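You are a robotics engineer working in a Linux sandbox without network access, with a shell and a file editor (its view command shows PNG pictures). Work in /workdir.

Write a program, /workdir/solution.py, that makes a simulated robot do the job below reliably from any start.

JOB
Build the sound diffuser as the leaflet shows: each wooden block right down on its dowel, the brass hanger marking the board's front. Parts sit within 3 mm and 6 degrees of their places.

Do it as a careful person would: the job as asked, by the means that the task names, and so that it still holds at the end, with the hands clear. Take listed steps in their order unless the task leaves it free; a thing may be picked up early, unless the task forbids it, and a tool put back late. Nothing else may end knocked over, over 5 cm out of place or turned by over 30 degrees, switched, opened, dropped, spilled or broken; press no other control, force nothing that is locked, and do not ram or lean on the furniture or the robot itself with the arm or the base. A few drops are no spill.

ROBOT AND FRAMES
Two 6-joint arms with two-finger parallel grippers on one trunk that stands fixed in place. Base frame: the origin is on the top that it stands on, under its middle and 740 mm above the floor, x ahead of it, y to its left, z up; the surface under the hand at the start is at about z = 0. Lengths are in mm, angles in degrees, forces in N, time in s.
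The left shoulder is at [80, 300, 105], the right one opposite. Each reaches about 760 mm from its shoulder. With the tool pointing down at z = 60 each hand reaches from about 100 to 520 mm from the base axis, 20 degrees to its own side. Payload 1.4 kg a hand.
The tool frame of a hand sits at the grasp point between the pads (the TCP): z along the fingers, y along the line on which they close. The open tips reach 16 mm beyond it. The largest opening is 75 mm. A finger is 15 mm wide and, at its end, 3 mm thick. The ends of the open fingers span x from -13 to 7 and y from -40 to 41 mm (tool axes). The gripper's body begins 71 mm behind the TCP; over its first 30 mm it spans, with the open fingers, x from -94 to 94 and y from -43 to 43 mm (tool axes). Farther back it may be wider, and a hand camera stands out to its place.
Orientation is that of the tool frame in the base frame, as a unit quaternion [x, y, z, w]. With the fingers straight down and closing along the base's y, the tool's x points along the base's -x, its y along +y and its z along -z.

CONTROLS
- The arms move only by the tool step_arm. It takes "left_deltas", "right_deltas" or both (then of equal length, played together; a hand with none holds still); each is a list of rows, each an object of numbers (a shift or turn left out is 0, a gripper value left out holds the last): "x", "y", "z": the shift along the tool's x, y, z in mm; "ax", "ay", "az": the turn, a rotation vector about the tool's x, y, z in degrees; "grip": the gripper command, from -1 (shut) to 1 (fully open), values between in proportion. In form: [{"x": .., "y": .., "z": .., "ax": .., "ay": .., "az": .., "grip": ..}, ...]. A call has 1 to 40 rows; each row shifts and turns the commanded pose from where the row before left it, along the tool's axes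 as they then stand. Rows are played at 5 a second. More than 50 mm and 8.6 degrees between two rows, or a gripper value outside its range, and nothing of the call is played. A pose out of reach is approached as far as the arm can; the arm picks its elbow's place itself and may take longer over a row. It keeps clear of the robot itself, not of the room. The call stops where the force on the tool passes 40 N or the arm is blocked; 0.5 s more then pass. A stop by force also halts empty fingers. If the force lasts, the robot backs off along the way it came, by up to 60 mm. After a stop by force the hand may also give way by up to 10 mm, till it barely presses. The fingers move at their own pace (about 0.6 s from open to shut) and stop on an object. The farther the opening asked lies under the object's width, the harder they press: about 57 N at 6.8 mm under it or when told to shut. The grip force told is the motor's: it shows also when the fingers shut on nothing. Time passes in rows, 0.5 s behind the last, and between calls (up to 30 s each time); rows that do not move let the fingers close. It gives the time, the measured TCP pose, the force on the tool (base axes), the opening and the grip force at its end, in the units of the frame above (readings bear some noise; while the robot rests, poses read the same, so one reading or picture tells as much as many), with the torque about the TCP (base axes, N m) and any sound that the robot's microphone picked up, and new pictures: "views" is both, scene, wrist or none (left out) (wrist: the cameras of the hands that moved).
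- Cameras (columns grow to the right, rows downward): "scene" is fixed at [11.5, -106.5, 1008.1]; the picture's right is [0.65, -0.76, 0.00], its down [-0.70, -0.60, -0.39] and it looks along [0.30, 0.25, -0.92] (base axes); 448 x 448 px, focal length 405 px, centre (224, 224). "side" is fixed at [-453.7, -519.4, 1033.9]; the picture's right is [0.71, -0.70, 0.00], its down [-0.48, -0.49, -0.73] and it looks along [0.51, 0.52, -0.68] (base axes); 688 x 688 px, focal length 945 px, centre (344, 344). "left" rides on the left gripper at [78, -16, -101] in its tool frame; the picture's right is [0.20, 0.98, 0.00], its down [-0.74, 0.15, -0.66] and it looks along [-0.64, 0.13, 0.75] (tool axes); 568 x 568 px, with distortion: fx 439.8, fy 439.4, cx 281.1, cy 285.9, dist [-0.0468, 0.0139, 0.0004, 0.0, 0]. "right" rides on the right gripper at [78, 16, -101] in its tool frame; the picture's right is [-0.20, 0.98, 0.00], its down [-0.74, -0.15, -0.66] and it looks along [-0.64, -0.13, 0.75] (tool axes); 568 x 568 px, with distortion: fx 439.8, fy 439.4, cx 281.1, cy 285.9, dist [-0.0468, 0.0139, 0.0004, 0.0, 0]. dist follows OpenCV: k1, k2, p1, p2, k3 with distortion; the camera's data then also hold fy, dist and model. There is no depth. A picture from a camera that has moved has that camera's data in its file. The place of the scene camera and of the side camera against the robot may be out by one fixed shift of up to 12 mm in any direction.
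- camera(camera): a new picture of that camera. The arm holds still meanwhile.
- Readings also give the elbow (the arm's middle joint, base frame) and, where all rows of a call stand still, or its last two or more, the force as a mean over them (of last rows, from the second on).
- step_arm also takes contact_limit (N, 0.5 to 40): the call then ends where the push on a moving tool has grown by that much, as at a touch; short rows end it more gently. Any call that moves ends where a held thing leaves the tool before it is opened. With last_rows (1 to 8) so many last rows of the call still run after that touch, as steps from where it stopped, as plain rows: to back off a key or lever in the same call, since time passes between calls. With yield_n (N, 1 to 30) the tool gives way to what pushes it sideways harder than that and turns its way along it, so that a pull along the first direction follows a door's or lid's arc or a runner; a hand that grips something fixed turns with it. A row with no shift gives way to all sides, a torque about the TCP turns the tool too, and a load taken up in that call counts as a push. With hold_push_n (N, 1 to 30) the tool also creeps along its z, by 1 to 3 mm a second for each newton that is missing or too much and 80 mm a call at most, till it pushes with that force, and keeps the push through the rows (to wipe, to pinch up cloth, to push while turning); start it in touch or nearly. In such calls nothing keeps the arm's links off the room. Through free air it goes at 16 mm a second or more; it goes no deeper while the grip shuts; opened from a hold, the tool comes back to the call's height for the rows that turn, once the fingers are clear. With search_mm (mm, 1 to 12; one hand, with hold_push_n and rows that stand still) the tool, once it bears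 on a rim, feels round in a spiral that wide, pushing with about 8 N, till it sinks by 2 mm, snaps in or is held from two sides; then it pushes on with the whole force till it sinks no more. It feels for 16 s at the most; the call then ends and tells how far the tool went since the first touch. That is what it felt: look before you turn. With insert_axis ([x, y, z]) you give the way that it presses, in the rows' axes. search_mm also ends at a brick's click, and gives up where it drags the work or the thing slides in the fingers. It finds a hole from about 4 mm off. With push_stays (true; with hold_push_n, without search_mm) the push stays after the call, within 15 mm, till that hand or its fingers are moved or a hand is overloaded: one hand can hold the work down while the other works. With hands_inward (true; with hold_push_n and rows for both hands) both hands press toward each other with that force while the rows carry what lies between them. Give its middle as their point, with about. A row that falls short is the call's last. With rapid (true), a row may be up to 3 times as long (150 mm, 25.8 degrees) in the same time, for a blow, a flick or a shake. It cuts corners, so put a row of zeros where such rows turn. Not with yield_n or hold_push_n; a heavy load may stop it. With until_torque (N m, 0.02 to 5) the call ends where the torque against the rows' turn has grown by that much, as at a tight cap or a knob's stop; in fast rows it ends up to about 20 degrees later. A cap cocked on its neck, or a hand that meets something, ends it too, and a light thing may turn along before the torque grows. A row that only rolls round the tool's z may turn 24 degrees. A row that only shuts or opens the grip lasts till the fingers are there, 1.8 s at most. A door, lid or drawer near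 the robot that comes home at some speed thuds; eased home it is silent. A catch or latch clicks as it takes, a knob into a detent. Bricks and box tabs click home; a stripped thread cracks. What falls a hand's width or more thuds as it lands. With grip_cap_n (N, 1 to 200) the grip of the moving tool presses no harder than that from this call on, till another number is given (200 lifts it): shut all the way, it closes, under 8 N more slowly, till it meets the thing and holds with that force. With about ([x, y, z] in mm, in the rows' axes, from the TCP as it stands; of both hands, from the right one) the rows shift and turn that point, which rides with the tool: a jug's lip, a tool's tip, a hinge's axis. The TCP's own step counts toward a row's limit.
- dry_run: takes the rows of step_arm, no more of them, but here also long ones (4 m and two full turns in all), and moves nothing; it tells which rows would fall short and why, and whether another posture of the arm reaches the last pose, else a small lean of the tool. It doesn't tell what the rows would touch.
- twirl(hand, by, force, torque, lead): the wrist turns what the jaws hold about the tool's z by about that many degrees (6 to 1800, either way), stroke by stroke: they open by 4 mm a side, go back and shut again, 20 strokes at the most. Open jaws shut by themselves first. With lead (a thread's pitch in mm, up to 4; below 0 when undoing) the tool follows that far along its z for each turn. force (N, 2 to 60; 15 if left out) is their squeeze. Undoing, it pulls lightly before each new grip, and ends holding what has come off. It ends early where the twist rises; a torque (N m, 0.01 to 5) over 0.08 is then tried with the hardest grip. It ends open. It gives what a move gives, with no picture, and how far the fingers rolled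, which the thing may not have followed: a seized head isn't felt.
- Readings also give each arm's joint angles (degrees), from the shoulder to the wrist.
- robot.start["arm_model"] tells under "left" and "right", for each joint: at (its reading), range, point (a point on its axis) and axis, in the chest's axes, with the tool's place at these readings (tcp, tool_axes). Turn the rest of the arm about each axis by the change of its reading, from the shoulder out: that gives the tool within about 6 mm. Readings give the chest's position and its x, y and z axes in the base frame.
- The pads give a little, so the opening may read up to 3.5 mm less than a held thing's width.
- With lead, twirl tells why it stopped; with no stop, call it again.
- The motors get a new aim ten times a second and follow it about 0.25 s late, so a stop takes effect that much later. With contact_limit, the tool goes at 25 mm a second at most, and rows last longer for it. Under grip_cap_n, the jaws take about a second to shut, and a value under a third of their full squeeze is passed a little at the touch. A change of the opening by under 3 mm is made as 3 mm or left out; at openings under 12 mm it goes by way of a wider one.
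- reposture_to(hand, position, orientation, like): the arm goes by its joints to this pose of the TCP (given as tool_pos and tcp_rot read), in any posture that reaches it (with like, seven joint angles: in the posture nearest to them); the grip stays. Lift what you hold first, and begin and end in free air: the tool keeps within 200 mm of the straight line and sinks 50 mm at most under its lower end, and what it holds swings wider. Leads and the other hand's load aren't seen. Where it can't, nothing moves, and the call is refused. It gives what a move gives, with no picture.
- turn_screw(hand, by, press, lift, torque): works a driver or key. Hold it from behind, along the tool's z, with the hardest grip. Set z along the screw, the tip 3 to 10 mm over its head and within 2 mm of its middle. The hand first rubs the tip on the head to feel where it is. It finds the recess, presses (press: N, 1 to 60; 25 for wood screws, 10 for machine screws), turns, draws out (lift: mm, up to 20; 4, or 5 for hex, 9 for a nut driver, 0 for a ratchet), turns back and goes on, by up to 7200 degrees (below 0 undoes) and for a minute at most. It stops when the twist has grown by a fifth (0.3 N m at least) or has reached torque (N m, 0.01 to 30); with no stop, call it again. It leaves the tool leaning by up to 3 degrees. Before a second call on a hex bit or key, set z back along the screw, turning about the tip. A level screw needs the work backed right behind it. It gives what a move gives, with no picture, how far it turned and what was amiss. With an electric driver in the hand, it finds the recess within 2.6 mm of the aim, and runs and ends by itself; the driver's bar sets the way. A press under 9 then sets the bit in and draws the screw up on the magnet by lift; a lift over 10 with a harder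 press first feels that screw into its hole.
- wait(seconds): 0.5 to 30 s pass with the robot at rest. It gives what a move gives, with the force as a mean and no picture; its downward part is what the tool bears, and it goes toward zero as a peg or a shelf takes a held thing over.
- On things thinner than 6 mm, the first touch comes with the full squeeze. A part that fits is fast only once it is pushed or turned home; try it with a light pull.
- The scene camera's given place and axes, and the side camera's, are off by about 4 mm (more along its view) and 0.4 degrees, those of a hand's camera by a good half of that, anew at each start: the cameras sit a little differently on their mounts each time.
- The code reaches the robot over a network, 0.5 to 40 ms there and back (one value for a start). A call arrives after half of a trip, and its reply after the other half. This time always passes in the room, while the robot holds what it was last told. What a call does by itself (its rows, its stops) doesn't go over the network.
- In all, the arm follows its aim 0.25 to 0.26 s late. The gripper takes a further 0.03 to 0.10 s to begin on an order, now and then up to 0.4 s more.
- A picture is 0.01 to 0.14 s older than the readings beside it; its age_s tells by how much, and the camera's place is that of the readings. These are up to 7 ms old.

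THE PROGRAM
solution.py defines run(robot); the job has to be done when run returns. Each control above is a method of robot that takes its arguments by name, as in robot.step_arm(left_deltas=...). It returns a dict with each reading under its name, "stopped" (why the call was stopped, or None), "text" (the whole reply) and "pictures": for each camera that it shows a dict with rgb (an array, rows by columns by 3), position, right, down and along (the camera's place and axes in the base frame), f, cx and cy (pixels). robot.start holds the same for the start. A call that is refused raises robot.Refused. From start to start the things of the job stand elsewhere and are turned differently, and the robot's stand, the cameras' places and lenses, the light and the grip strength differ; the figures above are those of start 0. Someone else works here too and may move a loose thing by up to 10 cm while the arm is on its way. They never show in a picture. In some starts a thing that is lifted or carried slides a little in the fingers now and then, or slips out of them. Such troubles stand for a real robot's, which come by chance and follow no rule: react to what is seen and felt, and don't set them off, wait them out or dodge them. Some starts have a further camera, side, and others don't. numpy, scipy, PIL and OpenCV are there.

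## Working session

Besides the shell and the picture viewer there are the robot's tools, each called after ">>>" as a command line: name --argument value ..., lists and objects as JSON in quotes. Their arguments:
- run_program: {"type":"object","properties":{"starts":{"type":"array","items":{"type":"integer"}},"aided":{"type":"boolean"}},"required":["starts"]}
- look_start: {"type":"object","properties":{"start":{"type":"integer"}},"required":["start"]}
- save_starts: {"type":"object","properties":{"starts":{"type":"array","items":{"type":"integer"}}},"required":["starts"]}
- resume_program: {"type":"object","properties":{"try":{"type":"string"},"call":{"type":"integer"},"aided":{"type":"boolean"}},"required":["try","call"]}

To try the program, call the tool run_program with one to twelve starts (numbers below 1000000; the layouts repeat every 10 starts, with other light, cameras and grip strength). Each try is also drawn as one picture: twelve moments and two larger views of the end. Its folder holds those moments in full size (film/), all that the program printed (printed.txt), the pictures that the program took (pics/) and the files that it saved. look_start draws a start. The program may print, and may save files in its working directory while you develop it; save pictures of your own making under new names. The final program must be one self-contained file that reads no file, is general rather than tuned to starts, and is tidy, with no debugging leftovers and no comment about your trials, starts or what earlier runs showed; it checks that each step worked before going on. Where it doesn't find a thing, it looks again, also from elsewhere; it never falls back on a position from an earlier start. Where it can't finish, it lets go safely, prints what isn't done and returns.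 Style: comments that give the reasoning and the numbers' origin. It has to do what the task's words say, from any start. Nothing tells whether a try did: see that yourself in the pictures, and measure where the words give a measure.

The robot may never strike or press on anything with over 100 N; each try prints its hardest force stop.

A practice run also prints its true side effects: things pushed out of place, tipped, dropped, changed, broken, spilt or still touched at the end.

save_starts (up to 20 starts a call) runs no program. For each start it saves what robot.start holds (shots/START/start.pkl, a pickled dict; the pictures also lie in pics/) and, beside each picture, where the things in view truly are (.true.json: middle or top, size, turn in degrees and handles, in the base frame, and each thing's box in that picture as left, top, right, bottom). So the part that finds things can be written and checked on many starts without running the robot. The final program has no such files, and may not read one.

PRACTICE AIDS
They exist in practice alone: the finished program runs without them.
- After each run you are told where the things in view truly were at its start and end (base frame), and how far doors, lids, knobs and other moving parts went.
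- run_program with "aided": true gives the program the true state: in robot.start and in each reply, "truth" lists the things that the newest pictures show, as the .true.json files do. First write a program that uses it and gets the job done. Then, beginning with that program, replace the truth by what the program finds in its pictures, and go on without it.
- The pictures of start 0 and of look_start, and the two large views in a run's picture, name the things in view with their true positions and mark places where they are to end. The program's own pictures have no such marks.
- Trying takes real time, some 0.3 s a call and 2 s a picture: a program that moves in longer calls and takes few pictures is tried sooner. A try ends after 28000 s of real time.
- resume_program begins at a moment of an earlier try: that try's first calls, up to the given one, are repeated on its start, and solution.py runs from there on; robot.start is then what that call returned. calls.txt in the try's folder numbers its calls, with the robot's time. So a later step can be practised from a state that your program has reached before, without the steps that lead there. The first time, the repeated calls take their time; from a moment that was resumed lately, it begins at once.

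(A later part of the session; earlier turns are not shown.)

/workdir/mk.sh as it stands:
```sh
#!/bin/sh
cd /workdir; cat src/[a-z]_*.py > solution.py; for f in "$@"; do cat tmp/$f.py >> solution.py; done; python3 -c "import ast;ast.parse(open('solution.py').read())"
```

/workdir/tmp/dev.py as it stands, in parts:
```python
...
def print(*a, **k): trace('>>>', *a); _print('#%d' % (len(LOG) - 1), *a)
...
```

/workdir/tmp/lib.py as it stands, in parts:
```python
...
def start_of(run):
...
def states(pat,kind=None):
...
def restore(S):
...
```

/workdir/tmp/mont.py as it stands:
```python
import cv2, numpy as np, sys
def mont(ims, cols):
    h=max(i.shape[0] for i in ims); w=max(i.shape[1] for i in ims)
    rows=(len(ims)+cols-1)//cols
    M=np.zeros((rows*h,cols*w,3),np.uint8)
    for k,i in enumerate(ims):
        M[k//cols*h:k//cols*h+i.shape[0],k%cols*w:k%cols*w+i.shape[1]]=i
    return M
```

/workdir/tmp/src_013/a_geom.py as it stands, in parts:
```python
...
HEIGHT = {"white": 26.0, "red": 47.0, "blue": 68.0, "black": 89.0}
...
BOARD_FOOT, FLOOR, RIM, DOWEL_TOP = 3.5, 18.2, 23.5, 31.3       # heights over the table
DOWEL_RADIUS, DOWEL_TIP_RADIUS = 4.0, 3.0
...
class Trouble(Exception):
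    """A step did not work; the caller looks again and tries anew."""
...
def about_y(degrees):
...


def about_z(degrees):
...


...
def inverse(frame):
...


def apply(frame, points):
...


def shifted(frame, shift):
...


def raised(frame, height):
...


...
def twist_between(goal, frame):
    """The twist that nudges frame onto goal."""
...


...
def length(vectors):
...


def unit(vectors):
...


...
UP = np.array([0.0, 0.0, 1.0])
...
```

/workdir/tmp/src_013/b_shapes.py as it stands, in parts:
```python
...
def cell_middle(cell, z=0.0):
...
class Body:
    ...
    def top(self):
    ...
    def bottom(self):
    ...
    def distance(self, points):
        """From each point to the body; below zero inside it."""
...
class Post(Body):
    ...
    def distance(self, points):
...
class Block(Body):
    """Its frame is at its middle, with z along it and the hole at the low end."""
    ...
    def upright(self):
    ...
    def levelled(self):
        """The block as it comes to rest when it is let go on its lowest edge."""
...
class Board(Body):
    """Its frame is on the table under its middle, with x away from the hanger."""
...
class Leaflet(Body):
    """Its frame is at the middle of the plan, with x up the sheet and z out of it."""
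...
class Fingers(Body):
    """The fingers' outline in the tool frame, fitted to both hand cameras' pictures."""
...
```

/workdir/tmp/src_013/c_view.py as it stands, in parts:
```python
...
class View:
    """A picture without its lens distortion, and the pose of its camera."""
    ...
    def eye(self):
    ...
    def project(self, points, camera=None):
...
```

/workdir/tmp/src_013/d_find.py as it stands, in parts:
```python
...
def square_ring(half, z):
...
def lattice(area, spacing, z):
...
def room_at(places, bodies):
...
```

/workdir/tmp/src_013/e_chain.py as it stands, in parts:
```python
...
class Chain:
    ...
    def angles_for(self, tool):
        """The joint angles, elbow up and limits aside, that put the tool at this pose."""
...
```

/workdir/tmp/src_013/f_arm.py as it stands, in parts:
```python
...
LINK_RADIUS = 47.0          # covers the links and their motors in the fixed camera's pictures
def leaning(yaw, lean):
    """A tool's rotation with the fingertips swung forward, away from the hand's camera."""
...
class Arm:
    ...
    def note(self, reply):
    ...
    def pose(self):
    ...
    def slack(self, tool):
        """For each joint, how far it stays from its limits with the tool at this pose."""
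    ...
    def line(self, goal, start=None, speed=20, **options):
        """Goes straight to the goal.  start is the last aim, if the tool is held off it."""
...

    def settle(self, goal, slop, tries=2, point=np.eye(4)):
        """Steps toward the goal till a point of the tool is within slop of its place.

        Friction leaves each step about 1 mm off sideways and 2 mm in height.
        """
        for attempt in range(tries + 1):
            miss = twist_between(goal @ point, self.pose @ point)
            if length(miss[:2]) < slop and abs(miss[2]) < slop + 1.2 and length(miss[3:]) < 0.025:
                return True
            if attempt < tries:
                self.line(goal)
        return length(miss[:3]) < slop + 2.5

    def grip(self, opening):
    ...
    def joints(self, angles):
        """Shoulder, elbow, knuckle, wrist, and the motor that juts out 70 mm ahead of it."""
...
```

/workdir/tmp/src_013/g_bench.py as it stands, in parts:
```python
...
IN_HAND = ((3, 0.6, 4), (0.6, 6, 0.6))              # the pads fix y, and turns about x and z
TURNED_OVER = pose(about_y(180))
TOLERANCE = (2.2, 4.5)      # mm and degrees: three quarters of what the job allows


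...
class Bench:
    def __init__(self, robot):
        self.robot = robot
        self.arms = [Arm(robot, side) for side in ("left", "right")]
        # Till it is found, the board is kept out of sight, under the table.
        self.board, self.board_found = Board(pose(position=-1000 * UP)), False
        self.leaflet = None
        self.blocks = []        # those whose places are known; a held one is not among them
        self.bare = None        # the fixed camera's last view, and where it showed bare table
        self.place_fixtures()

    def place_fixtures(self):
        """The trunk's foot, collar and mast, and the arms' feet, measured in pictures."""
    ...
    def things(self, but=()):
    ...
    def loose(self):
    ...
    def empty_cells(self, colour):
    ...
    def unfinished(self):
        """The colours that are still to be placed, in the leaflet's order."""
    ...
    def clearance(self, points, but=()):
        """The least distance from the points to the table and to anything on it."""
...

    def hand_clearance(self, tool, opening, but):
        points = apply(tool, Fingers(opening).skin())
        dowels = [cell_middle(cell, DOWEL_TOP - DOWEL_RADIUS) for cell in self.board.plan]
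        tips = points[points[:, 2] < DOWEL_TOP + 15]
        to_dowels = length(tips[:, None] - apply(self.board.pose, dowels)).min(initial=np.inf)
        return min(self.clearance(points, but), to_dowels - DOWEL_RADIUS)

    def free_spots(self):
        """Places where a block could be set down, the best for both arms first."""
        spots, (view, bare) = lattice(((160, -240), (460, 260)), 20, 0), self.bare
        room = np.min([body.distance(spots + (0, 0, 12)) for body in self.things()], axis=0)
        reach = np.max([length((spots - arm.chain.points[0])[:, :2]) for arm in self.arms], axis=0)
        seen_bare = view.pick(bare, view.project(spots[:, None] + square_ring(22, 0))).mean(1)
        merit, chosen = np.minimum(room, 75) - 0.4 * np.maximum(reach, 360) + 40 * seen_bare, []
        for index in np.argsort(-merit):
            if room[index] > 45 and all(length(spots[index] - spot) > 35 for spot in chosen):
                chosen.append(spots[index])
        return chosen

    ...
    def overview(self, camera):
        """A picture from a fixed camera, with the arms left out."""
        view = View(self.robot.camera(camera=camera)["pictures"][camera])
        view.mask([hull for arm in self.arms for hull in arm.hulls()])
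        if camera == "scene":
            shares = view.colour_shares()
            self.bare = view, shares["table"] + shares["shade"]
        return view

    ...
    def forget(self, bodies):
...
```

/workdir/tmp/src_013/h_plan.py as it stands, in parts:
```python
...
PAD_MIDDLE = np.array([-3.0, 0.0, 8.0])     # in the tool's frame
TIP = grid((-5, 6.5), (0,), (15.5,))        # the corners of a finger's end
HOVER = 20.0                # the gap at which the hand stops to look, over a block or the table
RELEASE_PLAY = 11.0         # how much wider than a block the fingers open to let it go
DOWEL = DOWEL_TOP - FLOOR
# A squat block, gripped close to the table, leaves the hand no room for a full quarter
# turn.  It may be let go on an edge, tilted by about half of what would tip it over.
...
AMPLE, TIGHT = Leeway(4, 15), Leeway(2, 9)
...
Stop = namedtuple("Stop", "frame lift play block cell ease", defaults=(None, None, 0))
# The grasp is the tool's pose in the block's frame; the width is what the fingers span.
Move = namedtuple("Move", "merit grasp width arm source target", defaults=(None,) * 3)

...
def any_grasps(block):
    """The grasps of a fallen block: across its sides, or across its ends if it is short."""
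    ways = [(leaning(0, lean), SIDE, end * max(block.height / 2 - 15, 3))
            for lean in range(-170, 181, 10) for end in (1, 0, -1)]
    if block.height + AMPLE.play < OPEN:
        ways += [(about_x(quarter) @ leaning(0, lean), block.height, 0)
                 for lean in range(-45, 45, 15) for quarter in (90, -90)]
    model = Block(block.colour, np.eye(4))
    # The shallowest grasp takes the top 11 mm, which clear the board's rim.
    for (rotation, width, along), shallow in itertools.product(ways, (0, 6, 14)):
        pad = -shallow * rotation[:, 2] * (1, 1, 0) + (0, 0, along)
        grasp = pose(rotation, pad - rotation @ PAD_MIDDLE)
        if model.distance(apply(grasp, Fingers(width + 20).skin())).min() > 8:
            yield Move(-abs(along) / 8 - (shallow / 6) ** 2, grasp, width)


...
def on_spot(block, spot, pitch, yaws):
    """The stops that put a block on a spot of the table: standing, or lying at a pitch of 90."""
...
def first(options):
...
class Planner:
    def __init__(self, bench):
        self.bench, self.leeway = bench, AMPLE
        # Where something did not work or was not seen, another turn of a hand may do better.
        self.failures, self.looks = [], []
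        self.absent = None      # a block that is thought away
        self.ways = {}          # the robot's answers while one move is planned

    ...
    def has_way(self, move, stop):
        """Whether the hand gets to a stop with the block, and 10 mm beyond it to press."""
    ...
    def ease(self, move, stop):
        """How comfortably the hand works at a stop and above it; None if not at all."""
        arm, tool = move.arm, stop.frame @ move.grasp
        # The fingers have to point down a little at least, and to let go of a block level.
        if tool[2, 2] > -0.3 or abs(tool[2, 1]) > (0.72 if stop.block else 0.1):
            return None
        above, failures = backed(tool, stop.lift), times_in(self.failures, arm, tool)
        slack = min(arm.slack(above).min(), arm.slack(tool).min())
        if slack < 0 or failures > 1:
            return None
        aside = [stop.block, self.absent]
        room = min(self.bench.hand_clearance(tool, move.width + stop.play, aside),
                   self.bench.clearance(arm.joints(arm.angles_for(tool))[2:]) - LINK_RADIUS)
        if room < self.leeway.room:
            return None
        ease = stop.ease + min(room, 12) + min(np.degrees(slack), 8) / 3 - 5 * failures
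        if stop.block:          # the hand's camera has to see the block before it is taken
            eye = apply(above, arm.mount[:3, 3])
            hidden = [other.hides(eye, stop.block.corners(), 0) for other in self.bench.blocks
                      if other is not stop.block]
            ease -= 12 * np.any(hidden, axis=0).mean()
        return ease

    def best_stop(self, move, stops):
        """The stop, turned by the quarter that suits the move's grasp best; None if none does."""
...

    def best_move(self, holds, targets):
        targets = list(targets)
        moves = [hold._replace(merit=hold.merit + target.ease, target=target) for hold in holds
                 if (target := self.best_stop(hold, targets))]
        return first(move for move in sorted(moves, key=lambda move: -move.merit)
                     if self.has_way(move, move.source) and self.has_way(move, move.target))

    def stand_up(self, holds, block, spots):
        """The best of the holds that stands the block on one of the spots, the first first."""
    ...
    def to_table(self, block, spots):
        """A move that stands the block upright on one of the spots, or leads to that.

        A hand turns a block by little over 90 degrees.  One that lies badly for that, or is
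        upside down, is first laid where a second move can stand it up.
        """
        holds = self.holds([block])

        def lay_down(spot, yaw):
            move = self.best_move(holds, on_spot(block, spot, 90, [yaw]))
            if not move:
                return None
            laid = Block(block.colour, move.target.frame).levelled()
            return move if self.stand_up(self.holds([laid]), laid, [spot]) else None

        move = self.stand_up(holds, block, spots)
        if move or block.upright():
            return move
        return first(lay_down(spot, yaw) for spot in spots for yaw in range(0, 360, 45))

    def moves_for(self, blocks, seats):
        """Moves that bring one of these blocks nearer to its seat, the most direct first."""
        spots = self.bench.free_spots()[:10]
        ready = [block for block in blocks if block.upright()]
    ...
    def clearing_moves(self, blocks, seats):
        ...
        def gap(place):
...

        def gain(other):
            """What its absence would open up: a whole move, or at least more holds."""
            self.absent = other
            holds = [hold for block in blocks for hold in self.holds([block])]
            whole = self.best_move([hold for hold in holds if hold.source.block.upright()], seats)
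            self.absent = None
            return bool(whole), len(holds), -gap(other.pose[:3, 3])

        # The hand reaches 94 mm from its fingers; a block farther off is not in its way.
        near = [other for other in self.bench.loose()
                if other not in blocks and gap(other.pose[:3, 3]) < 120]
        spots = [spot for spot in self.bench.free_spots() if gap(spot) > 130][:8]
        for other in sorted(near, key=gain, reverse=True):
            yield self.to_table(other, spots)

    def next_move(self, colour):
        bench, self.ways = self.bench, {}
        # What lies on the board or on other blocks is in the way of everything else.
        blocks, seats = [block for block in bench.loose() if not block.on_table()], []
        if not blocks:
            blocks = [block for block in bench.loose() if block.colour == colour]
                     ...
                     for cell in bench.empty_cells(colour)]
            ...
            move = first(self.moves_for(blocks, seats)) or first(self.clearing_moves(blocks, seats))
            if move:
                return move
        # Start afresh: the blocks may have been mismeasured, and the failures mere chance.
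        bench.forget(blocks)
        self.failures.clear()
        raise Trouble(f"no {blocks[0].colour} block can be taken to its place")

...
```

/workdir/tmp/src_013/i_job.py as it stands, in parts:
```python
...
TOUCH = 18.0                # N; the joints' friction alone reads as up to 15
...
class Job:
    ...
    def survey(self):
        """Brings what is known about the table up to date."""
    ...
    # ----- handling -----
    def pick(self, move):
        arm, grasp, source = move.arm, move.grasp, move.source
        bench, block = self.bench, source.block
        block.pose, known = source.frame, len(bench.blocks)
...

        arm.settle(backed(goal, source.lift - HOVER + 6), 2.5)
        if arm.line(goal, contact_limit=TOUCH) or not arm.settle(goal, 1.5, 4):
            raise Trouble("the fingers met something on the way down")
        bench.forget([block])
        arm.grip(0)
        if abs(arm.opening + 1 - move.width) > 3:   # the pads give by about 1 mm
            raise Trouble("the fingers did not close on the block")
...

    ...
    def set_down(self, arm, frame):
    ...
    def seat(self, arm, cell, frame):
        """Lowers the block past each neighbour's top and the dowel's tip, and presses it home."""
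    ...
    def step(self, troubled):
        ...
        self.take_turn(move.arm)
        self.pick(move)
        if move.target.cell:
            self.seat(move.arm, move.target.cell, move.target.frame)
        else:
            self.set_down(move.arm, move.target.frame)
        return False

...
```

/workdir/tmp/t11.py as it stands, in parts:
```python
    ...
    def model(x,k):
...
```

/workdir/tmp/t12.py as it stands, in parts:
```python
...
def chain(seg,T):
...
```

```bash
cd /workdir && python3 - <<'EOF'
import re
def sub(f,a,b):
    s=open(f).read();assert s.count(a)==1,(f,a,s.count(a));open(f,'w').write(s.replace(a,b))
sub('src/f_arm.py','''    def settle(self, goal, slop, tries=2, point=np.eye(4)):
        """Steps toward the goal till a point of the tool is within slop of its place.

        Friction leaves each step about 1 mm off sideways and 2 mm in height.
        """
        for attempt in range(tries + 1):
            miss = twist_between(goal @ point, self.pose @ point)
            if length(miss[:2]) < slop and abs(miss[2]) < slop + 1.2 and length(miss[3:]) < 0.025:
                return True
            if attempt < tries:
                self.line(goal)
        return length(miss[:3]) < slop + 2.5
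''','''    def settle(self, goal, slop, tries=2, point=np.eye(4), **first_options):
        """Steps toward the goal till a point of the tool is within slop of its place.

        Friction leaves a step about 1 mm off sideways and 2 mm in height.  If the steps
        together lag by over 12 mm, something is in the way, and they are taken back.
        """
        lag = np.zeros(3)
        for attempt in range(tries + 1):
            miss = twist_between(goal @ point, self.pose @ point)
            if length(miss[:2]) < slop and abs(miss[2]) < slop + 1.2 and length(miss[3:]) < 0.025:
                return True
            if attempt < tries:
                stopped = self.line(goal, **({} if attempt else first_options))
                lag += goal[:3, 3] - self.pose[:3, 3]
                if stopped or length(lag) > 12:
                    self.line(shifted(self.pose, -lag))
                    return False
        return length(miss[:3]) < slop + 2.5
''')
# bare table, kept over all overviews
sub('src/g_bench.py','''        self.bare = None        # the fixed camera's last view, and where it showed bare table
''','''        # The fixed camera, and where in its pictures the bare table has shown so far.
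        self.scene, self.bare = View(robot.start["pictures"]["scene"]), 0
''')
sub('src/g_bench.py','''    def hand_clearance(self, tool, opening, but):
        points = apply(tool, Fingers(opening).skin())
        dowels = [cell_middle(cell, DOWEL_TOP - DOWEL_RADIUS) for cell in self.board.plan]
        tips = points[points[:, 2] < DOWEL_TOP + 15]
        to_dowels = length(tips[:, None] - apply(self.board.pose, dowels)).min(initial=np.inf)
        return min(self.clearance(points, but), to_dowels - DOWEL_RADIUS)
''','''    def seen_bare(self, points):
        """How surely the table under each of these points has been seen bare, from 0 to 1."""
        return View.pick(self.bare, self.scene.project(points * (1, 1, 0)))

    def hand_clearance(self, tool, opening, but):
        skin = Fingers(opening).skin()
        points = apply(tool, skin)
        dowels = [cell_middle(cell, DOWEL_TOP - DOWEL_RADIUS) for cell in self.board.plan]
        tips = points[points[:, 2] < DOWEL_TOP + 15]
        to_dowels = length(tips[:, None] - apply(self.board.pose, dowels)).min(initial=np.inf)
        # A hand that leans far brings its body and its camera down near the table.
        palm = points[skin[:, 2] < -50]
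        to_clutter = palm[self.seen_bare(palm) < 0.6, 2].min(initial=np.inf)
        return min(self.clearance(points, but), to_dowels - DOWEL_RADIUS, to_clutter - CLUTTER)
''')
sub('src/g_bench.py','''        spots, (view, bare) = lattice(((160, -240), (460, 260)), 20, 0), self.bare
        room = np.min([body.distance(spots + (0, 0, 12)) for body in self.things()], axis=0)
        reach = np.max([length((spots - arm.chain.points[0])[:, :2]) for arm in self.arms], axis=0)
        seen_bare = view.pick(bare, view.project(spots[:, None] + square_ring(22, 0))).mean(1)
        merit, chosen = np.minimum(room, 75) - 0.4 * np.maximum(reach, 360) + 40 * seen_bare, []
''','''        spots = lattice(((160, -240), (460, 260)), 20, 0)
        room = room_at(spots + 12 * UP, self.things())
        reach = np.max([length(spots[:, :2] - arm.foot) for arm in self.arms], axis=0)
        bare = self.seen_bare(spots[:, None] + square_ring(22, 0)).mean(1)
        merit, chosen = np.minimum(room, 75) - 0.4 * np.maximum(reach, 360) + 40 * bare, []
''')
sub('src/g_bench.py','''            self.bare = view, shares["table"] + shares["shade"]
''','''            self.bare = np.maximum(self.bare, cv2.blur(shares["table"] + shares["shade"], (5, 5)))
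''')
sub('src/g_bench.py','''TURNED_OVER = pose(about_y(180))
''','''TURNED_OVER = pose(about_y(180))
CLUTTER = 20.0              # the height of other work's small parts, which lie on the table too
''')
# grasps
sub('src/h_plan.py','''    # The shallowest grasp takes the top 11 mm, which clear the board's rim.
    for (rotation, width, along), shallow in itertools.product(ways, (0, 6, 14)):
        pad = -shallow * rotation[:, 2] * (1, 1, 0) + (0, 0, along)
        grasp = pose(rotation, pad - rotation @ PAD_MIDDLE)
        if model.distance(apply(grasp, Fingers(width + 20).skin())).min() > 8:
            yield Move(-abs(along) / 8 - (shallow / 6) ** 2, grasp, width)
''','''    # The shallowest grasps take only 8 to 11 mm of it, and so clear the rim or the dowels.
    for (rotation, width, along), shallow in itertools.product(ways, (0, 8, 14)):
        grasp = pose(rotation, along * UP - rotation @ (PAD_MIDDLE + shallow * UP))
        depth = -model.distance(apply(grasp, TIP)).min()
        if depth > 8 and model.distance(apply(grasp, Fingers(width + 20).skin())).min() > 8:
            yield Move(-abs(along) / 8 - (shallow / 7) ** 2, grasp, width)


def shove_tools(block, yaw):
    """Tool poses with the fingertips 5 mm behind a block that is to go in this direction."""
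    skin, way = Fingers(SHOVE_OPENING).skin(), about_z(yaw)[:, 0]
    for side, lean, height in itertools.product(range(0, 360, 90), range(-30, 46, 15), (10, 22)):
        rotation = leaning(yaw + side, lean)
        tool = pose(rotation, np.append(block.pose[:2, 3], height) - rotation @ TIP.mean(0))
        while (gap := block.distance(apply(tool, skin)).min()) < 5:
            tool = shifted(tool, way * (gap - 6))
        yield tool
''')
sub('src/h_plan.py','''DOWEL = DOWEL_TOP - FLOOR
''','''SHOVE_OPENING = 18.0        # two fingertips side by side push a block straight
DOWEL = DOWEL_TOP - FLOOR
''')
sub('src/h_plan.py','''# The grasp is the tool's pose in the block's frame; the width is what the fingers span.
''','''# The grasp is the tool's pose in the block's frame, and the width is what the fingers take
# between them: nothing, if they only shove the block.
''')
sub('src/h_plan.py','''        self.absent = None      # a block that is thought away
''','''        self.absent = []        # blocks that are thought away
''')
sub('src/h_plan.py','''        aside = [stop.block, self.absent]
''','''        aside = [stop.block, *self.absent]
''')
sub('src/h_plan.py','''        move = self.stand_up(holds, block, spots)
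        if move or block.upright():
            return move
        return first(lay_down(spot, yaw) for spot in spots for yaw in range(0, 360, 45))
''','''        move = self.stand_up(holds, block, spots)
        if move or block.upright():
            return move
        # Failing all that, it is put down any way up where there is more room round it.
        return first(lay_down(spot, yaw) for spot in spots for yaw in range(0, 360, 45)) \\
            or first(self.best_move(holds, on_spot(block, spot, pitch, range(0, 360, 45)))
                     for spot in spots[:3] for pitch in (90, 180))
''')
sub('src/h_plan.py','''        def gain(other):
            """What its absence would open up: a whole move, or at least more holds."""
            self.absent = other
            holds = [hold for block in blocks for hold in self.holds([block])]
            whole = self.best_move([hold for hold in holds if hold.source.block.upright()], seats)
            self.absent = None
            return bool(whole), len(holds), -gap(other.pose[:3, 3])

        # The hand reaches 94 mm from its fingers; a block farther off is not in its way.
        near = [other for other in self.bench.loose()
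                if other not in blocks and gap(other.pose[:3, 3]) < 120]
        spots = [spot for spot in self.bench.free_spots() if gap(spot) > 130][:8]
        for other in sorted(near, key=gain, reverse=True):
            yield self.to_table(other, spots)
''','''        def prospect(absent):
            """What could be done without these blocks: a whole move, and how many holds."""
            self.absent = absent
            holds = [hold for block in blocks for hold in self.holds([block])]
            whole = self.best_move([hold for hold in holds if hold.source.block.upright()], seats)
            self.absent = []
            return bool(whole), len(holds)

        # The hand reaches 94 mm from its fingers; a block farther off is not in its way.
        near = [other for other in self.bench.loose()
                if other not in blocks and gap(other.pose[:3, 3]) < 120]
        spots = [spot for spot in self.bench.free_spots() if gap(spot) > 130][:8]
        if near and prospect(near) > prospect([]):
            near.sort(key=lambda other: (prospect([other]), -gap(other.pose[:3, 3])), reverse=True)
            yield from (self.to_table(other, spots) for other in near)

    def shoves(self, block):
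        """Moves that push a block along the table, out of a gap that is too tight to grip in."""
        others, skin = self.bench.things([block]), apply(block.pose, block.skin())
        flattest = block.pose[:3, 0 if abs(block.pose[2, 2]) > 0.7 else 2]
        options = []
        for yaw in np.degrees(np.arctan2(flattest[1], flattest[0])) + np.arange(0, 360, 90):
            shifts = np.outer(range(0, 121, 15), about_z(yaw)[:, 0])
            gaps = np.array([other.distance(shifts[:, None] + skin).min(1) for other in others])
            free = np.cumprod((gaps > np.minimum(gaps[:, :1], 4) - 2).all(0))
            room = np.minimum(gaps, 50).sum(0) - 0.15 * length(shifts)
            best = np.argmax((room - room[0]) * free)
            options.append((room[best] - room[0], yaw, shifts[:best + 1]))
        for gain, yaw, shifts in sorted(options, key=lambda option: -option[0]):
            stops = [Stop(shifted(block.pose, shift), block.top() + HOVER, SHOVE_OPENING, block)
                     for shift in shifts]
            moves = []
            for tool, arm in itertools.product(shove_tools(block, yaw), self.bench.arms):
                move = Move(0, inverse(block.pose) @ tool, 0, arm, stops[0], stops[-1])
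                if gain > 5 and all(self.ease(move, stop) is not None for stop in stops):
                    # Pushed low down and close behind, it slides rather than tips.
                    lever = tool[2, 3] + length(tool[:2, 3] - block.pose[:2, 3])
                    moves.append(move._replace(merit=self.ease(move, stops[0]) - lever / 4))
            yield self.feasible(moves)
''')
sub('src/h_plan.py','''    def best_move(self, holds, targets):
        targets = list(targets)
        moves = [hold._replace(merit=hold.merit + target.ease, target=target) for hold in holds
                 if (target := self.best_stop(hold, targets))]
        return first(move for move in sorted(moves, key=lambda move: -move.merit)
                     if self.has_way(move, move.source) and self.has_way(move, move.target))
''','''    def feasible(self, moves):
        """The best of the moves that the robot does not object to."""
        return first(move for move in sorted(moves, key=lambda move: -move.merit)
                     if self.has_way(move, move.source) and self.has_way(move, move.target))

    def best_move(self, holds, targets):
        targets = list(targets)
        return self.feasible(hold._replace(merit=hold.merit + target.ease, target=target)
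                             for hold in holds if (target := self.best_stop(hold, targets)))
''')
sub('src/h_plan.py','''            if move:
                return move
        # Start afresh''','''            if move:
                return move
        for block in blocks:
            if block.bottom() < 3 and (move := first(self.shoves(block))):
                return move
        # Start afresh''')
sub('src/i_job.py','''    def pick(self, move):
        arm, grasp, source = move.arm, move.grasp, move.source
''','''    def approach(self, move):
        """Finds the block with the hand's camera and brings the fingers down beside it."""
        arm, grasp, source = move.arm, move.grasp, move.source
''')
sub('src/i_job.py','''        if arm.line(goal, contact_limit=TOUCH) or not arm.settle(goal, 1.5, 4):
            raise Trouble("the fingers met something on the way down")
        bench.forget([block])
        arm.grip(0)
''','''        if not arm.settle(goal, 1.5, 5, contact_limit=TOUCH):
            raise Trouble("the hand met something on the way down")
        bench.forget([block])

    def shove(self, move):
        """Where the block ends up is left to the next survey."""
        arm, way = move.arm, move.target.frame[:3, 3] - move.source.frame[:3, 3]
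        self.approach(move)
        arm.line(shifted(arm.pose, way + 5 * unit(way)), speed=6, contact_limit=TOUCH / 2)
        arm.line(shifted(arm.pose, move.source.lift * UP - 5 * unit(way)))

    def pick(self, move):
        arm, block = move.arm, move.source.block
        self.approach(move)
        arm.grip(0)
''')
sub('src/i_job.py','''        self.pick(move)
        if move.target.cell:
            self.seat(move.arm, move.target.cell, move.target.frame)
        else:
            self.set_down(move.arm, move.target.frame)
''','''        if not move.width:
            self.shove(move)
        elif move.target.cell:
            self.pick(move)
            self.seat(move.arm, move.target.cell, move.target.frame)
        else:
            self.pick(move)
            self.set_down(move.arm, move.target.frame)
''')
EOF
cd tmp; cat > t45.py <<'EOF'
from lib import *
for run in sys.argv[1:]:
    run,_,at=run.partition('#')
    A=states(run)
    k=max(i for i,s in enumerate(A) if s['kind']=='plan' and (not at or s['n']<=int(at)));S=A[k]
    Cs=[s for s in A[:k] if s['kind']=='check'];bare=0
    for C in Cs[:1]+Cs[-3:]:
        c,_,_=restore(C);c.overview('scene');bare=np.maximum(bare,c.bare)
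    b,_,_=restore(S);b.bare=bare
    for a in b.arms: a.parked=True
    P=Planner(b);t=time.time()
    try:
        m=P.next_move(b.unfinished()[0]);print(run,m.source.block.colour,m.source.frame[:3,3],m.arm.side,m.width,P.leeway,(m.source.frame@m.grasp)[:3,2:].T.ravel(),'ease %.1f'%m.source.ease,m.target.frame[:3,2:].T.ravel(),'%.0fs'%(time.time()-t))
    except Trouble as e: print(run,e,time.time()-t)
cv2.imwrite('a.png',cv2.resize(np.hstack([b.scene.rgb[...,::-1],np.dstack([255*(bare>.6)]*3)]).astype(np.uint8),None,fx=1.4,fy=1.4))
EOF
rm -f a.png; OMP_NUM_THREADS=1 python3 t45.py 011_start2 011_start3 011_start6 013_start14 013_start0#68 013_start0#130 013_start2#350 013_start3#134
```

```text
011_start2 no black block can be taken to its place 4.659043073654175
011_start3 red [337.48  71.94  35.76] right 47.0 Leeway(room=4, play=15) [  0.25   0.07  -0.97 329.16  69.76  56.23] ease 8.5 [  0.    1.    0.  160.   80.   17.5] 19s
011_start6 white [139.52  54.54  17.64] left 35.0 Leeway(room=4, play=15) [  0.22  -0.73  -0.65 134.13  72.49  29.55] ease 10.3 [ -0.24  -0.24   0.94 160.   -20.    18.2 ] 4s
013_start14 black [475.49 -77.45  17.53] right 0 Leeway(room=2, play=9) [  0.46   0.19  -0.87 505.69 -64.96  35.8 ] ease 0.0 [   0.38   -0.92    0.    420.05 -100.39   17.53] 4s
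013_start0 white [381.98 127.34  31.87] left 35.0 Leeway(room=4, play=15) [  0.28   0.42  -0.86 377.39 120.23  52.39] ease 7.6 [ -0.66  -0.66  -0.34 160.    80.    20.89] 7s
013_start0 white [381.88 127.31  31.89] left 35.0 Leeway(room=4, play=15) [  0.32   0.39  -0.86 376.24 120.82  52.37] ease 8.9 [   0.94    0.     -0.34  240.   -140.     20.89] 14s
013_start2 blue [325.02 275.33  17.51] left 35.0 Leeway(room=4, play=15) [ -0.09  -0.49  -0.87 329.4  299.33  32.86] ease 14.7 [  0.   0.   1. 220.   0.  34.] 5s
013_start3 white [206.91 312.25  13.  ] left 35.0 Leeway(room=4, play=15) [  0.1    0.64  -0.77 205.68 304.36  30.19] ease 12.6 [ -0.66  -0.66  -0.34 160.    40.    20.89] 9s
```

View /workdir/tmp/a.png

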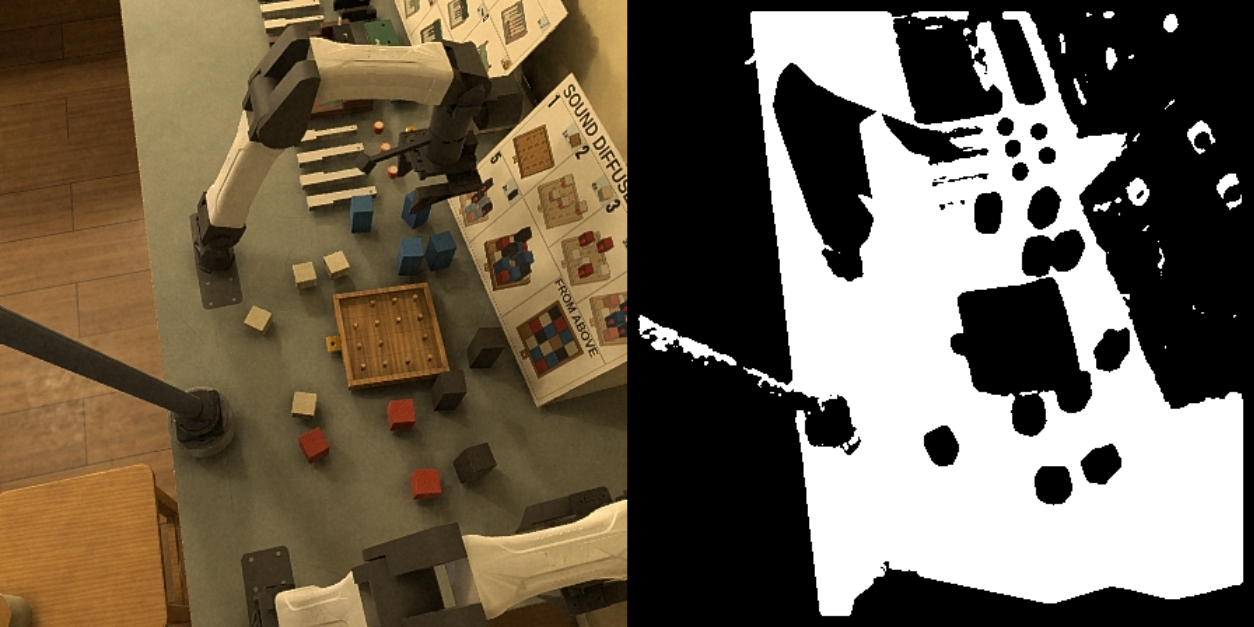

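```bash
cd /workdir && python3 - <<'EOF'
def sub(f,a,b):
    s=open(f).read();assert s.count(a)==1,(f,a,s.count(a));open(f,'w').write(s.replace(a,b))
sub('src/g_bench.py','''        # The fixed camera, and where in its pictures the bare table has shown so far.
        self.scene, self.bare = View(robot.start["pictures"]["scene"]), 0
''','''        # For each pixel of the fixed camera: how often it was in sight, and how often bare.
        self.scene, self.times_seen, self.times_bare = View(robot.start["pictures"]["scene"]), 0, 0
''')
sub('src/g_bench.py','''        """How surely the table under each of these points has been seen bare, from 0 to 1."""
        return View.pick(self.bare, self.scene.project(points * (1, 1, 0)))
''','''        """The share of the overviews that showed the bare table under each of these points."""
        pixels = self.scene.project(points * (1, 1, 0))
        return View.pick(self.times_bare, pixels) / (View.pick(self.times_seen, pixels) + 0.1)
''')
sub('src/g_bench.py','''            self.bare = np.maximum(self.bare, cv2.blur(shares["table"] + shares["shade"], (5, 5)))
''','''            self.times_bare += cv2.blur(shares["table"] + shares["shade"], (5, 5))
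            self.times_seen += view.clear.astype(float)
''')
EOF
cd tmp; cat >> lib.py <<'EOF'
def with_bare(b,A,k):
    for C in [s for s in A[:k] if s['kind']=='check'][-8:]:
        c,_,_=restore(C);c.overview('scene');b.times_bare+=c.times_bare;b.times_seen+=c.times_seen
EOF
cat > t51.py <<'EOF'
from lib import *
ims=[]
for run,at in (('013_start3',134),('013_start2',350),('013_start0',68),('013_start5',200),('013_start8',60),('013_start6',400)):
    A=states(run);k=max(i for i,s in enumerate(A) if s['kind']=='plan' and s['n']<=at)
    b,_,_=restore(A[k]);with_bare(b,A,k);bare=b.times_bare/(b.times_seen+.1)
    im=b.scene.rgb[...,::-1].copy();im[bare<.7]=im[bare<.7]*.6+(0,0,100);ims.append(im.astype(np.uint8))
cv2.imwrite('a.png',mont(ims,3))
EOF
rm -f a.png; OMP_NUM_THREADS=1 python3 t51.py
```

```text
(no output)
```

View /workdir/tmp/a.png

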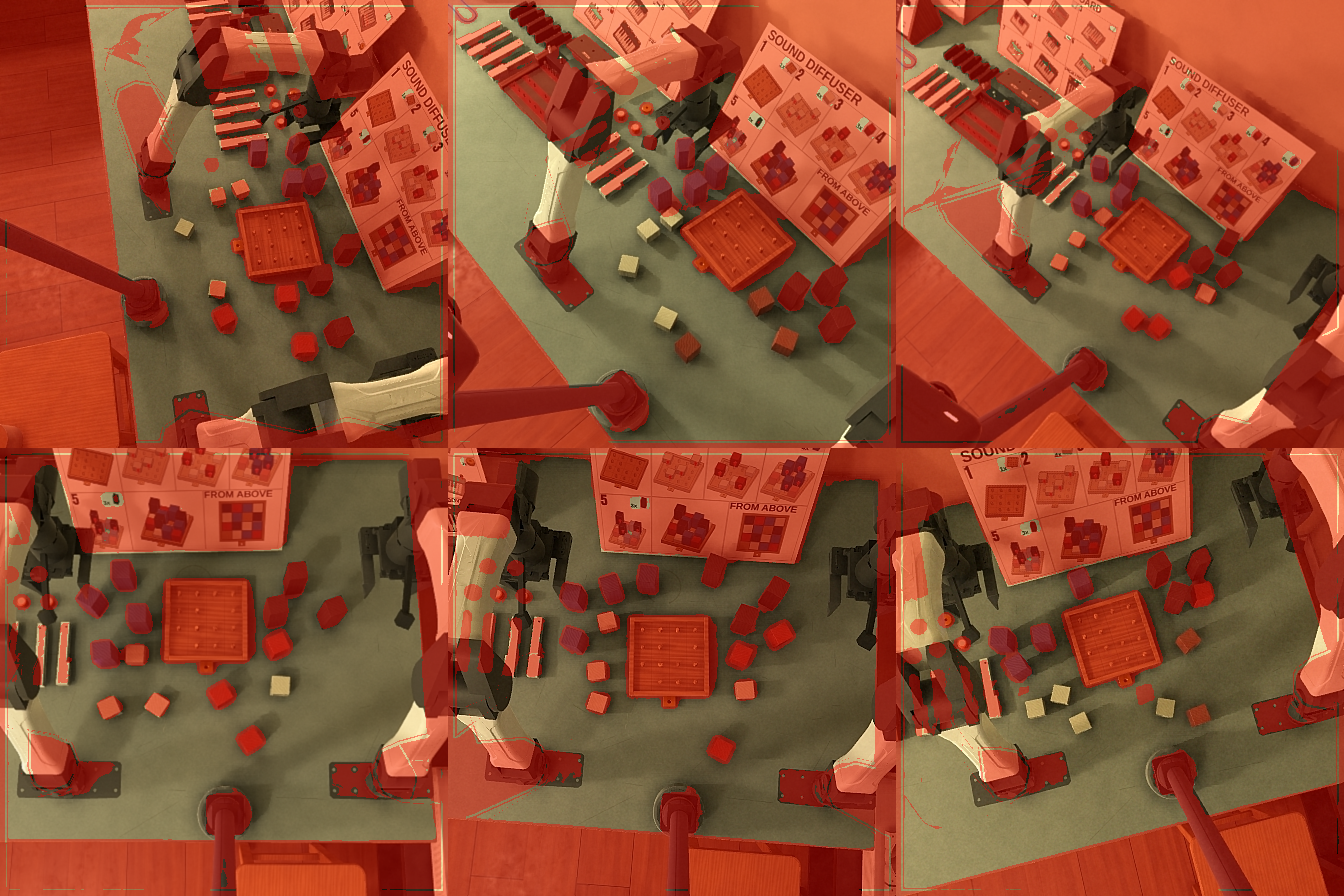

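```bash
cd /workdir && sed -i 's/self.seen_bare(palm) < 0.6/self.seen_bare(palm) < 0.7/' src/g_bench.py && sed -i 's/shifts = np.outer(range(0, 121, 15), about_z(yaw)\[:, 0\])/shifts = np.outer(range(0, 166, 15), about_z(yaw)[:, 0])/; s/np.minimum(gaps, 50).sum(0) - 0.15 \* length(shifts)/np.minimum(gaps, 50).sum(0) - 0.1 * length(shifts)/' src/h_plan.py && cd tmp && cat > t45.py <<'EOF'
from lib import *
for run in sys.argv[1:]:
    run,_,at=run.partition('#')
    A=states(run)
    k=max(i for i,s in enumerate(A) if s['kind']=='plan' and (not at or s['n']<=int(at)));S=A[k]
    b,_,_=restore(S);with_bare(b,A,k)
    for a in b.arms: a.parked=True
    P=Planner(b);t=time.time()
    try:
        m=P.next_move(b.unfinished()[0]);print(run,m.source.block.colour,m.source.frame[:3,3],m.arm.side,m.width,P.leeway,(m.source.frame@m.grasp)[:3,2:].T.ravel(),'ease %.1f'%m.source.ease,m.target.frame[:3,2:].T.ravel(),'%.0fs'%(time.time()-t))
    except Trouble as e: print(run,e,time.time()-t)
EOF
cat > t52.py <<'EOF'
# random toppled blocks: is there a chain of plans that ends in a seat?
from lib import *
rng=np.random.default_rng(int(sys.argv[1]));N=int(sys.argv[2])
runs=sorted(glob.glob('/workdir/runs/009_*'))+['/workdir/runs/013_start%d'%k for k in(1,2,3,4,5,6,7,8,9)]
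runs=[r.split('/')[-1] for r in runs if '013' in r]
for trial in range(N):
    run=rng.choice(runs);A=states(run);ks=[i for i,s in enumerate(A) if s['kind']=='plan']
    colour=rng.choice(['black','black','black','blue','blue','red','white'])
    ks=[k for k in ks if next((c for c in HEIGHT if any(cc==c and not cell for cc,_,cell,_ in A[k]['blocks'])),None)==colour and all(p[2,2]>.9 for _,p,_,_ in A[k]['blocks'])]
    if not ks: continue
    k=rng.choice(ks);b,_,_=restore(A[k]);with_bare(b,A,k)
    for a in b.arms: a.parked=True
    mine=[x for x in b.loose() if x.colour==colour];blk=mine[rng.integers(len(mine))];p0=blk.pose[:2,3].copy()
    for x in mine:      # the others of its colour are done
        if x is not blk:
            cell=b.empty_cells(colour)[0];x.cell,x.base,x.quarter,x.pose=cell,b.board,np.eye(4),b.board.seat(cell)
    for _ in range(999):
        blk.pose=pose(about_z(rng.uniform(0,360))@about_y(90),(*(p0+rng.normal(size=2)*40),17.5))
        if room_at(apply(blk.pose,blk.skin()),b.things([blk])).min()>0 and b.seen_bare(blk.pose[None,:3,3]).max()>=0: break
    blk.hole_known=True;P=Planner(b);t=time.time();chain=[];start=blk.pose[:3,3].round(),blk.pose[:3,2].round(1)
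    for step in range(7):
        try: m=P.next_move(colour)
        except Trouble: chain.append('FAIL');break
        x=m.source.block
        chain.append('seat' if m.target.cell else 'shove%.0f'%length(m.target.frame[:3,3]-m.source.frame[:3,3]) if not m.width else 'clear' if x is not blk else 'stand' if m.target.frame[2,2]>.9 else 'lay')
        if P.leeway is TIGHT: chain[-1]+='*'
        if m.target.cell: break
        x.pose=Block(x.colour,m.target.frame).levelled().pose
    print(run,k,colour,*start,' '.join(chain),'%.0fs'%(time.time()-t),flush=True)
EOF
OMP_NUM_THREADS=1 python3 t45.py 011_start2 013_start14; (OMP_NUM_THREADS=1 python3 t52.py 1 70 > r1.txt 2>&1 &); (OMP_NUM_THREADS=1 python3 t52.py 2 70 > r2.txt 2>&1 &); sleep 540; cat r1.txt r2.txt | cut -c5-
```

```text
011_start2 no black block can be taken to its place 4.446967363357544
013_start14 black [475.49 -77.45  17.53] right 0 Leeway(room=2, play=9) [  0.46   0.19  -0.87 505.69 -64.96  35.8 ] ease 0.0 [   0.38   -0.92    0.    420.05 -100.39   17.53] 3s
start5 106 blue [109.  33.  18.] [0.6 0.8 0. ] stand seat 6s
start9 22 white [131. 185.  18.] [-0.8  0.5  0. ] lay stand seat 16s
start8 24 white [352. 179.  18.] [-1.  -0.2  0. ] stand seat 6s
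start2 105 black [354. -89.  18.] [0.7 0.7 0. ] lay stand seat 27s
start5 113 black [ 296. -110.   18.] [ 1.  -0.2  0. ] lay stand seat 29s
start9 146 black [ 519. -131.   18.] [ 0.9 -0.5  0. ] lay stand seat 13s
start2 18 white [257. 202.  18.] [-0.6 -0.8  0. ] stand seat 8s
start1 44 red [335. -52.  18.] [-1.  -0.1  0. ] stand seat 9s
start8 98 black [ 413. -129.   18.] [-0.4 -0.9  0. ] stand seat 5s
start8 92 blue [ 253. -162.   18.] [0.4 0.9 0. ] lay stand seat 128s
start7 34 white [208.  -1.  18.] [-1.   0.2  0. ] stand seat 7s
start8 46 red [ 387. -194.   18.] [ 0.5 -0.9  0. ] stand seat 6s
start7 66 blue [457. 275.  18.] [ 0.8 -0.6  0. ] lay stand seat 15s
start8 8 white [150. 186.  18.] [ 0.9 -0.5  0. ] stand seat 6s
start7 93 black [ 439. -217.   18.] [0. 1. 0.] stand seat 5s
start8 40 red [ 353. -177.   18.] [ 0.5 -0.9  0. ] stand seat 9s
start7 80 black [403. -64.  18.] [0.4 0.9 0. ] lay stand seat 14s
start6 110 black [405. -74.  18.] [0.8 0.6 0. ] lay stand seat 31s
start1 49 red [303. -49.  18.] [-0.  1.  0.] stand seat 8s
start6 24 white [191. 214.  18.] [0.7 0.7 0. ] lay stand seat 24s
start7 66 blue [514. 346.  18.] [-0.7  0.8  0. ] stand seat 5s
start5 113 black [ 405. -163.   18.] [-0.2  1.   0. ] lay stand seat 30s
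start2 18 white [318. 222.  18.] [ 0.2 -1.   0. ] stand seat 4s
start9 102 blue [448. 230.  18.] [-1.   0.1  0. ] stand seat 9s
start9 40 white [107. 190.  18.] [-0.3  1.   0. ] lay stand seat 43s
start8 98 black [363. -82.  18.] [ 0.4 -0.9  0. ] stand seat 6s
start8 51 red [ 390. -198.   18.] [0.9 0.3 0. ] lay stand seat 48s
start2 111 black [397. -76.  18.] [-0.9  0.4  0. ] stand seat 6s
start2 111 black [ 380. -191.   18.] [-0.4 -0.9  0. ] stand seat 5s
start9 140 black [ 387. -137.   18.] [ 0.8 -0.6  0. ] lay stand seat 16s
start5 42 white [226. 107.  18.] [-1.   0.2  0. ] stand seat 10s
start5 126 black [ 413. -184.   18.] [ 0.7 -0.7  0. ] lay stand seat 26s
start2 70 blue [397. 316.  18.] [-0.9  0.4  0. ] stand seat 6s
start4 128 black [ 369. -100.   18.] [-1.  0.  0.] stand seat 5s
start7 54 blue [468. 342.  18.] [0.8 0.6 0. ] lay stand seat 14s
start6 66 blue [347. 316.  18.] [ 0.5 -0.9  0. ] lay stand seat 39s
start8 56 blue [122.  64.  18.] [-0.8  0.6  0. ] stand seat 6s
start5 126 black [ 366. -186.   18.] [0.8 0.7 0. ] lay stand seat 25s
start6 103 black [ 410. -105.   18.] [ 0.9 -0.4  0. ] lay stand seat 31s
start5 32 white [256. 247.  18.] [ 1.  -0.2  0. ] lay stand seat 12s
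start5 32 white [261. 171.  18.] [1.  0.1 0. ] lay stand seat 14s
start1 129 blue [205. -33.  18.] [0.8 0.6 0. ] lay stand seat 24s
start4 76 blue [399. 210.  18.] [-1.  -0.1  0. ] lay stand seat 25s
start9 146 black [ 429. -121.   18.] [-0.3  0.9  0. ] lay stand seat 21s
start4 107 blue [228.  76.  18.] [ 1.  -0.2  0. ] lay stand seat 27s
start9 126 blue [117.  98.  18.] [0.9 0.4 0. ] stand seat 7s
start7 93 black [ 353. -116.   18.] [ 0.8 -0.6  0. ] stand seat 5s
start3 153 black [ 411. -151.   18.] [-0.8 -0.7  0. ] stand seat 4s
start9 140 black [522. -77.  18.] [-0.9  0.3  0. ] stand seat 4s
start4 71 red [140. -93.  18.] [ 0.3 -1.   0. ] stand seat 7s
start4 76 blue [449. 258.  18.] [1.  0.3 0. ] lay stand seat 29s
start2 70 blue [305. 366.  18.] [-1.  -0.3  0. ] stand seat 6s
start6 103 black [127.  29.  18.] [-0.5 -0.9  0. ] stand seat 5s
start2 70 blue [439. 290.  18.] [0. 1. 0.] stand seat 6s
```

```bash
cd /workdir/tmp && cat > t53.py <<'EOF'
from lib import *
import collections
A=states('011_start2');k=max(i for i,s in enumerate(A) if s['kind']=='plan');b,_,_=restore(A[k]);with_bare(b,A,k)
P=Planner(b);P.leeway=TIGHT;blk=b.loose()[0]
skin=apply(blk.pose,blk.skin())
for yaw in (88.3,268.3):
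    shifts=np.outer(range(0,166,15),about_z(yaw)[:,0])
    for o in b.things([blk]):
        g=o.distance(shifts[:,None]+skin).min(1)
        if g.min()<12: print(yaw,type(o).__name__,g)
    for tool in shove_tools(blk,yaw):
        for arm in b.arms:
            sl=arm.slack(tool).min();sl2=arm.slack(raised(tool,55)).min()
            if sl>0: print('  ',arm.side,tool[:3,2],tool[:3,0],tool[:3,3],'slack %.2f %.2f hand %.1f link %.1f'%(sl,sl2,b.hand_clearance(tool,18,[blk]),b.clearance(arm.joints(arm.angles_for(tool))[2:])-LINK_RADIUS)) if b.hand_clearance(tool,18,[blk])>-4 else 0
EOF
OMP_NUM_THREADS=1 python3 t53.py; sleep 400; cat r1.txt r2.txt | wc -l; cat r1.txt r2.txt | grep -E "FAIL|shove|clear|\*"
```

```text
88.3 Board [ 0.93  0.69  0.5   0.73  0.48  0.76  0.53  8.46 23.44 38.42 53.4  68.38]
88.3 Leaflet [-1.12 -1.04 -0.96 -0.88 -0.8  -0.72 -0.64 -0.56 -0.48 -0.4  -0.32 -0.24]
   left [ 0.  0. -1.] [-0.03 -1.    0.  ] [481.48  60.12  37.5 ] slack 0.04 -0.47 hand -2.5 link 10.6
268.3 Board [ 0.93  1.72  2.5   3.28  4.07  4.85  5.63  6.42  7.2   7.98  8.77 12.77]
268.3 Leaflet [-1.12 -1.2  -1.28 -1.36 -1.44 -1.52 -1.6  -1.68 -1.76 -1.84 -1.92 -1.98]
   left [ 0.  0. -1.] [0.03 1.   0.  ] [485.72 203.18  25.5 ] slack 0.18 -0.06 hand -1.1 link 2.4
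   left [ 0.  0. -1.] [0.03 1.   0.  ] [485.45 193.94  37.5 ] slack 0.13 -0.15 hand 4.8 link 8.6
   left [-0.01 -0.26 -0.97] [ 0.03  0.97 -0.26] [485.55 197.22  25.17] slack 0.28 0.05 hand -3.4 link 6.3
   left [-0.01 -0.26 -0.97] [ 0.03  0.97 -0.26] [485.38 191.45  37.17] slack 0.23 -0.02 hand 2.5 link 12.5
   left [-0.01 -0.5  -0.87] [ 0.03  0.87 -0.5 ] [485.38 191.58  35.8 ] slack 0.31 0.08 hand -2.7 link 8.9
   left [ 0.26 -0.01 -0.97] [-0.97  0.03 -0.26] [482.14 193.14  25.17] slack 0.53 0.32 hand 1.3 link 17.4
   left [ 0.26 -0.01 -0.97] [-0.97  0.03 -0.26] [482.07 191.    37.17] slack 0.49 0.26 hand 7.2 link 23.4
   left [ 0.5  -0.01 -0.87] [-0.87  0.03 -0.5 ] [478.27 191.34  35.8 ] slack 0.93 0.72 hand -3.9 link 72.1
   left [ 0.  0. -1.] [-0.03 -1.    0.  ] [485.18 184.95  25.5 ] slack 0.24 0.02 hand -0.8 link 1.2
   left [ 0.  0. -1.] [-0.03 -1.    0.  ] [485.16 184.34  37.5 ] slack 0.20 -0.04 hand 5.2 link 7.1
   left [ 0.01  0.26 -0.97] [-0.03 -0.97 -0.26] [485.27 188.02  25.17] slack 0.12 -0.13 hand -3.8 link 2.6
   left [ 0.01  0.26 -0.97] [-0.03 -0.97 -0.26] [485.17 184.35  37.17] slack 0.06 -0.21 hand 2.1 link 8.6
135
013_start8 8 white [446. 139.  18.] [-0.8  0.6  0. ] clear lay stand seat 30s
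013_start4 114 black [380. -18.  18.] [ 1. -0.  0.] shove165* lay stand seat 26s
```

```bash
cd /workdir && head -5 runs/013_start14/calls.txt; awk 'NR>=446 && NR<=452' runs/013_start14/calls.txt | cut -c1-150; wc -l runs/013_start14/calls.txt; cat > tmp/mkresume.py <<'EOF'
# mkresume.py RUN N : hook that restores the program's state at the last scene check up to my call N; prints the call to resume from
from lib import *
import base64,zlib
run,at=sys.argv[1],int(sys.argv[2]);A=states(run);k=max(i for i,s in enumerate(A) if s['kind']=='check' and s['n']<=at);S=A[k]
start=dict(start_of(S['run']));start['pictures']={n:dict(p,rgb=np.zeros_like(p['rgb'])) for n,p in start['pictures'].items()};start.pop('truth',None)
b,_,_=restore(S);with_bare(b,A,k)
S={k:v for k,v in S.items() if k!='truth'}
def plain(x): return {k:plain(v) for k,v in x.items()} if isinstance(x,dict) else [plain(v) for v in x] if isinstance(x,list) else tuple(plain(v) for v in x) if isinstance(x,tuple) else x
blob=base64.b64encode(zlib.compress(pickle.dumps((start,S,b.times_bare.astype(np.float16),b.times_seen.astype(np.uint8))))).decode()
open('/workdir/tmp/resume.py','w').write('''
import base64, zlib
_start, _S, _bare, _seen = pickle.loads(zlib.decompress(base64.b64decode(%r)))
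_init = Job.__init__
def _resume(self, robot):
    now = robot.start; robot.start = _start; LOG[0] = ('start', {}, _start); _init(self, robot); b, S = self.bench, _S
    b.board = Board(S['board']); b.board.plan = S['plan']; b.leaflet = Leaflet(S['leaflet']); b.board_found = True
    b.times_bare, b.times_seen = _bare.astype(float), _seen.astype(float)
    for c, p, cell, q in S['blocks']:
        k = Block(c, p); b.blocks.append(k)
        if cell: k.cell, k.base, k.quarter = cell, b.board, q
    for a, d in zip(b.arms, S['arms']):
        for k, v in d.items(): setattr(a, k, v)
        a.note(now); a.parked = True
    b.place_fixtures()
Job.__init__ = _resume
'''%blob)
L=pickle.load(open(S['run']+'/log.pkl','rb'))
print('state at my call',S['n'],S['file'],[(n,L[n][0],L[n][2].get('time')) for n in range(S['n']-3,S['n']+1)])
EOF
cd tmp && OMP_NUM_THREADS=1 python3 mkresume.py 013_start14 451; ls -la resume.py; grep -n "scene" ../runs/013_start14/calls.txt | awk -F: '$1>440 && $1<520' | cut -c1-120
```

```text
1 0.2 s dry_run
2 2.2 s step_arm
3 2.2 s dry_run
4 4.2 s step_arm
5 4.2 s camera
446 604.6 s step_arm
447 604.6 s camera
448 611.2 s dry_run
449 614.3 s step_arm
450 614.4 s camera
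451 639.6 s dry_run
452 639.7 s dry_run
549 runs/013_start14/calls.txt
state at my call 450 /workdir/runs/013_start14/pics/488_scene.png [(447, 'camera', None), (448, 'dry_run', None), (449, 'step_arm', 614.3), (450, 'camera', None)]
-rw-r--r-- 1 agent agent 383338 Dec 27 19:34 resume.py
```

```bash
cd /workdir && ./mk.sh dev resume && echo ok
```

```text
ok
```

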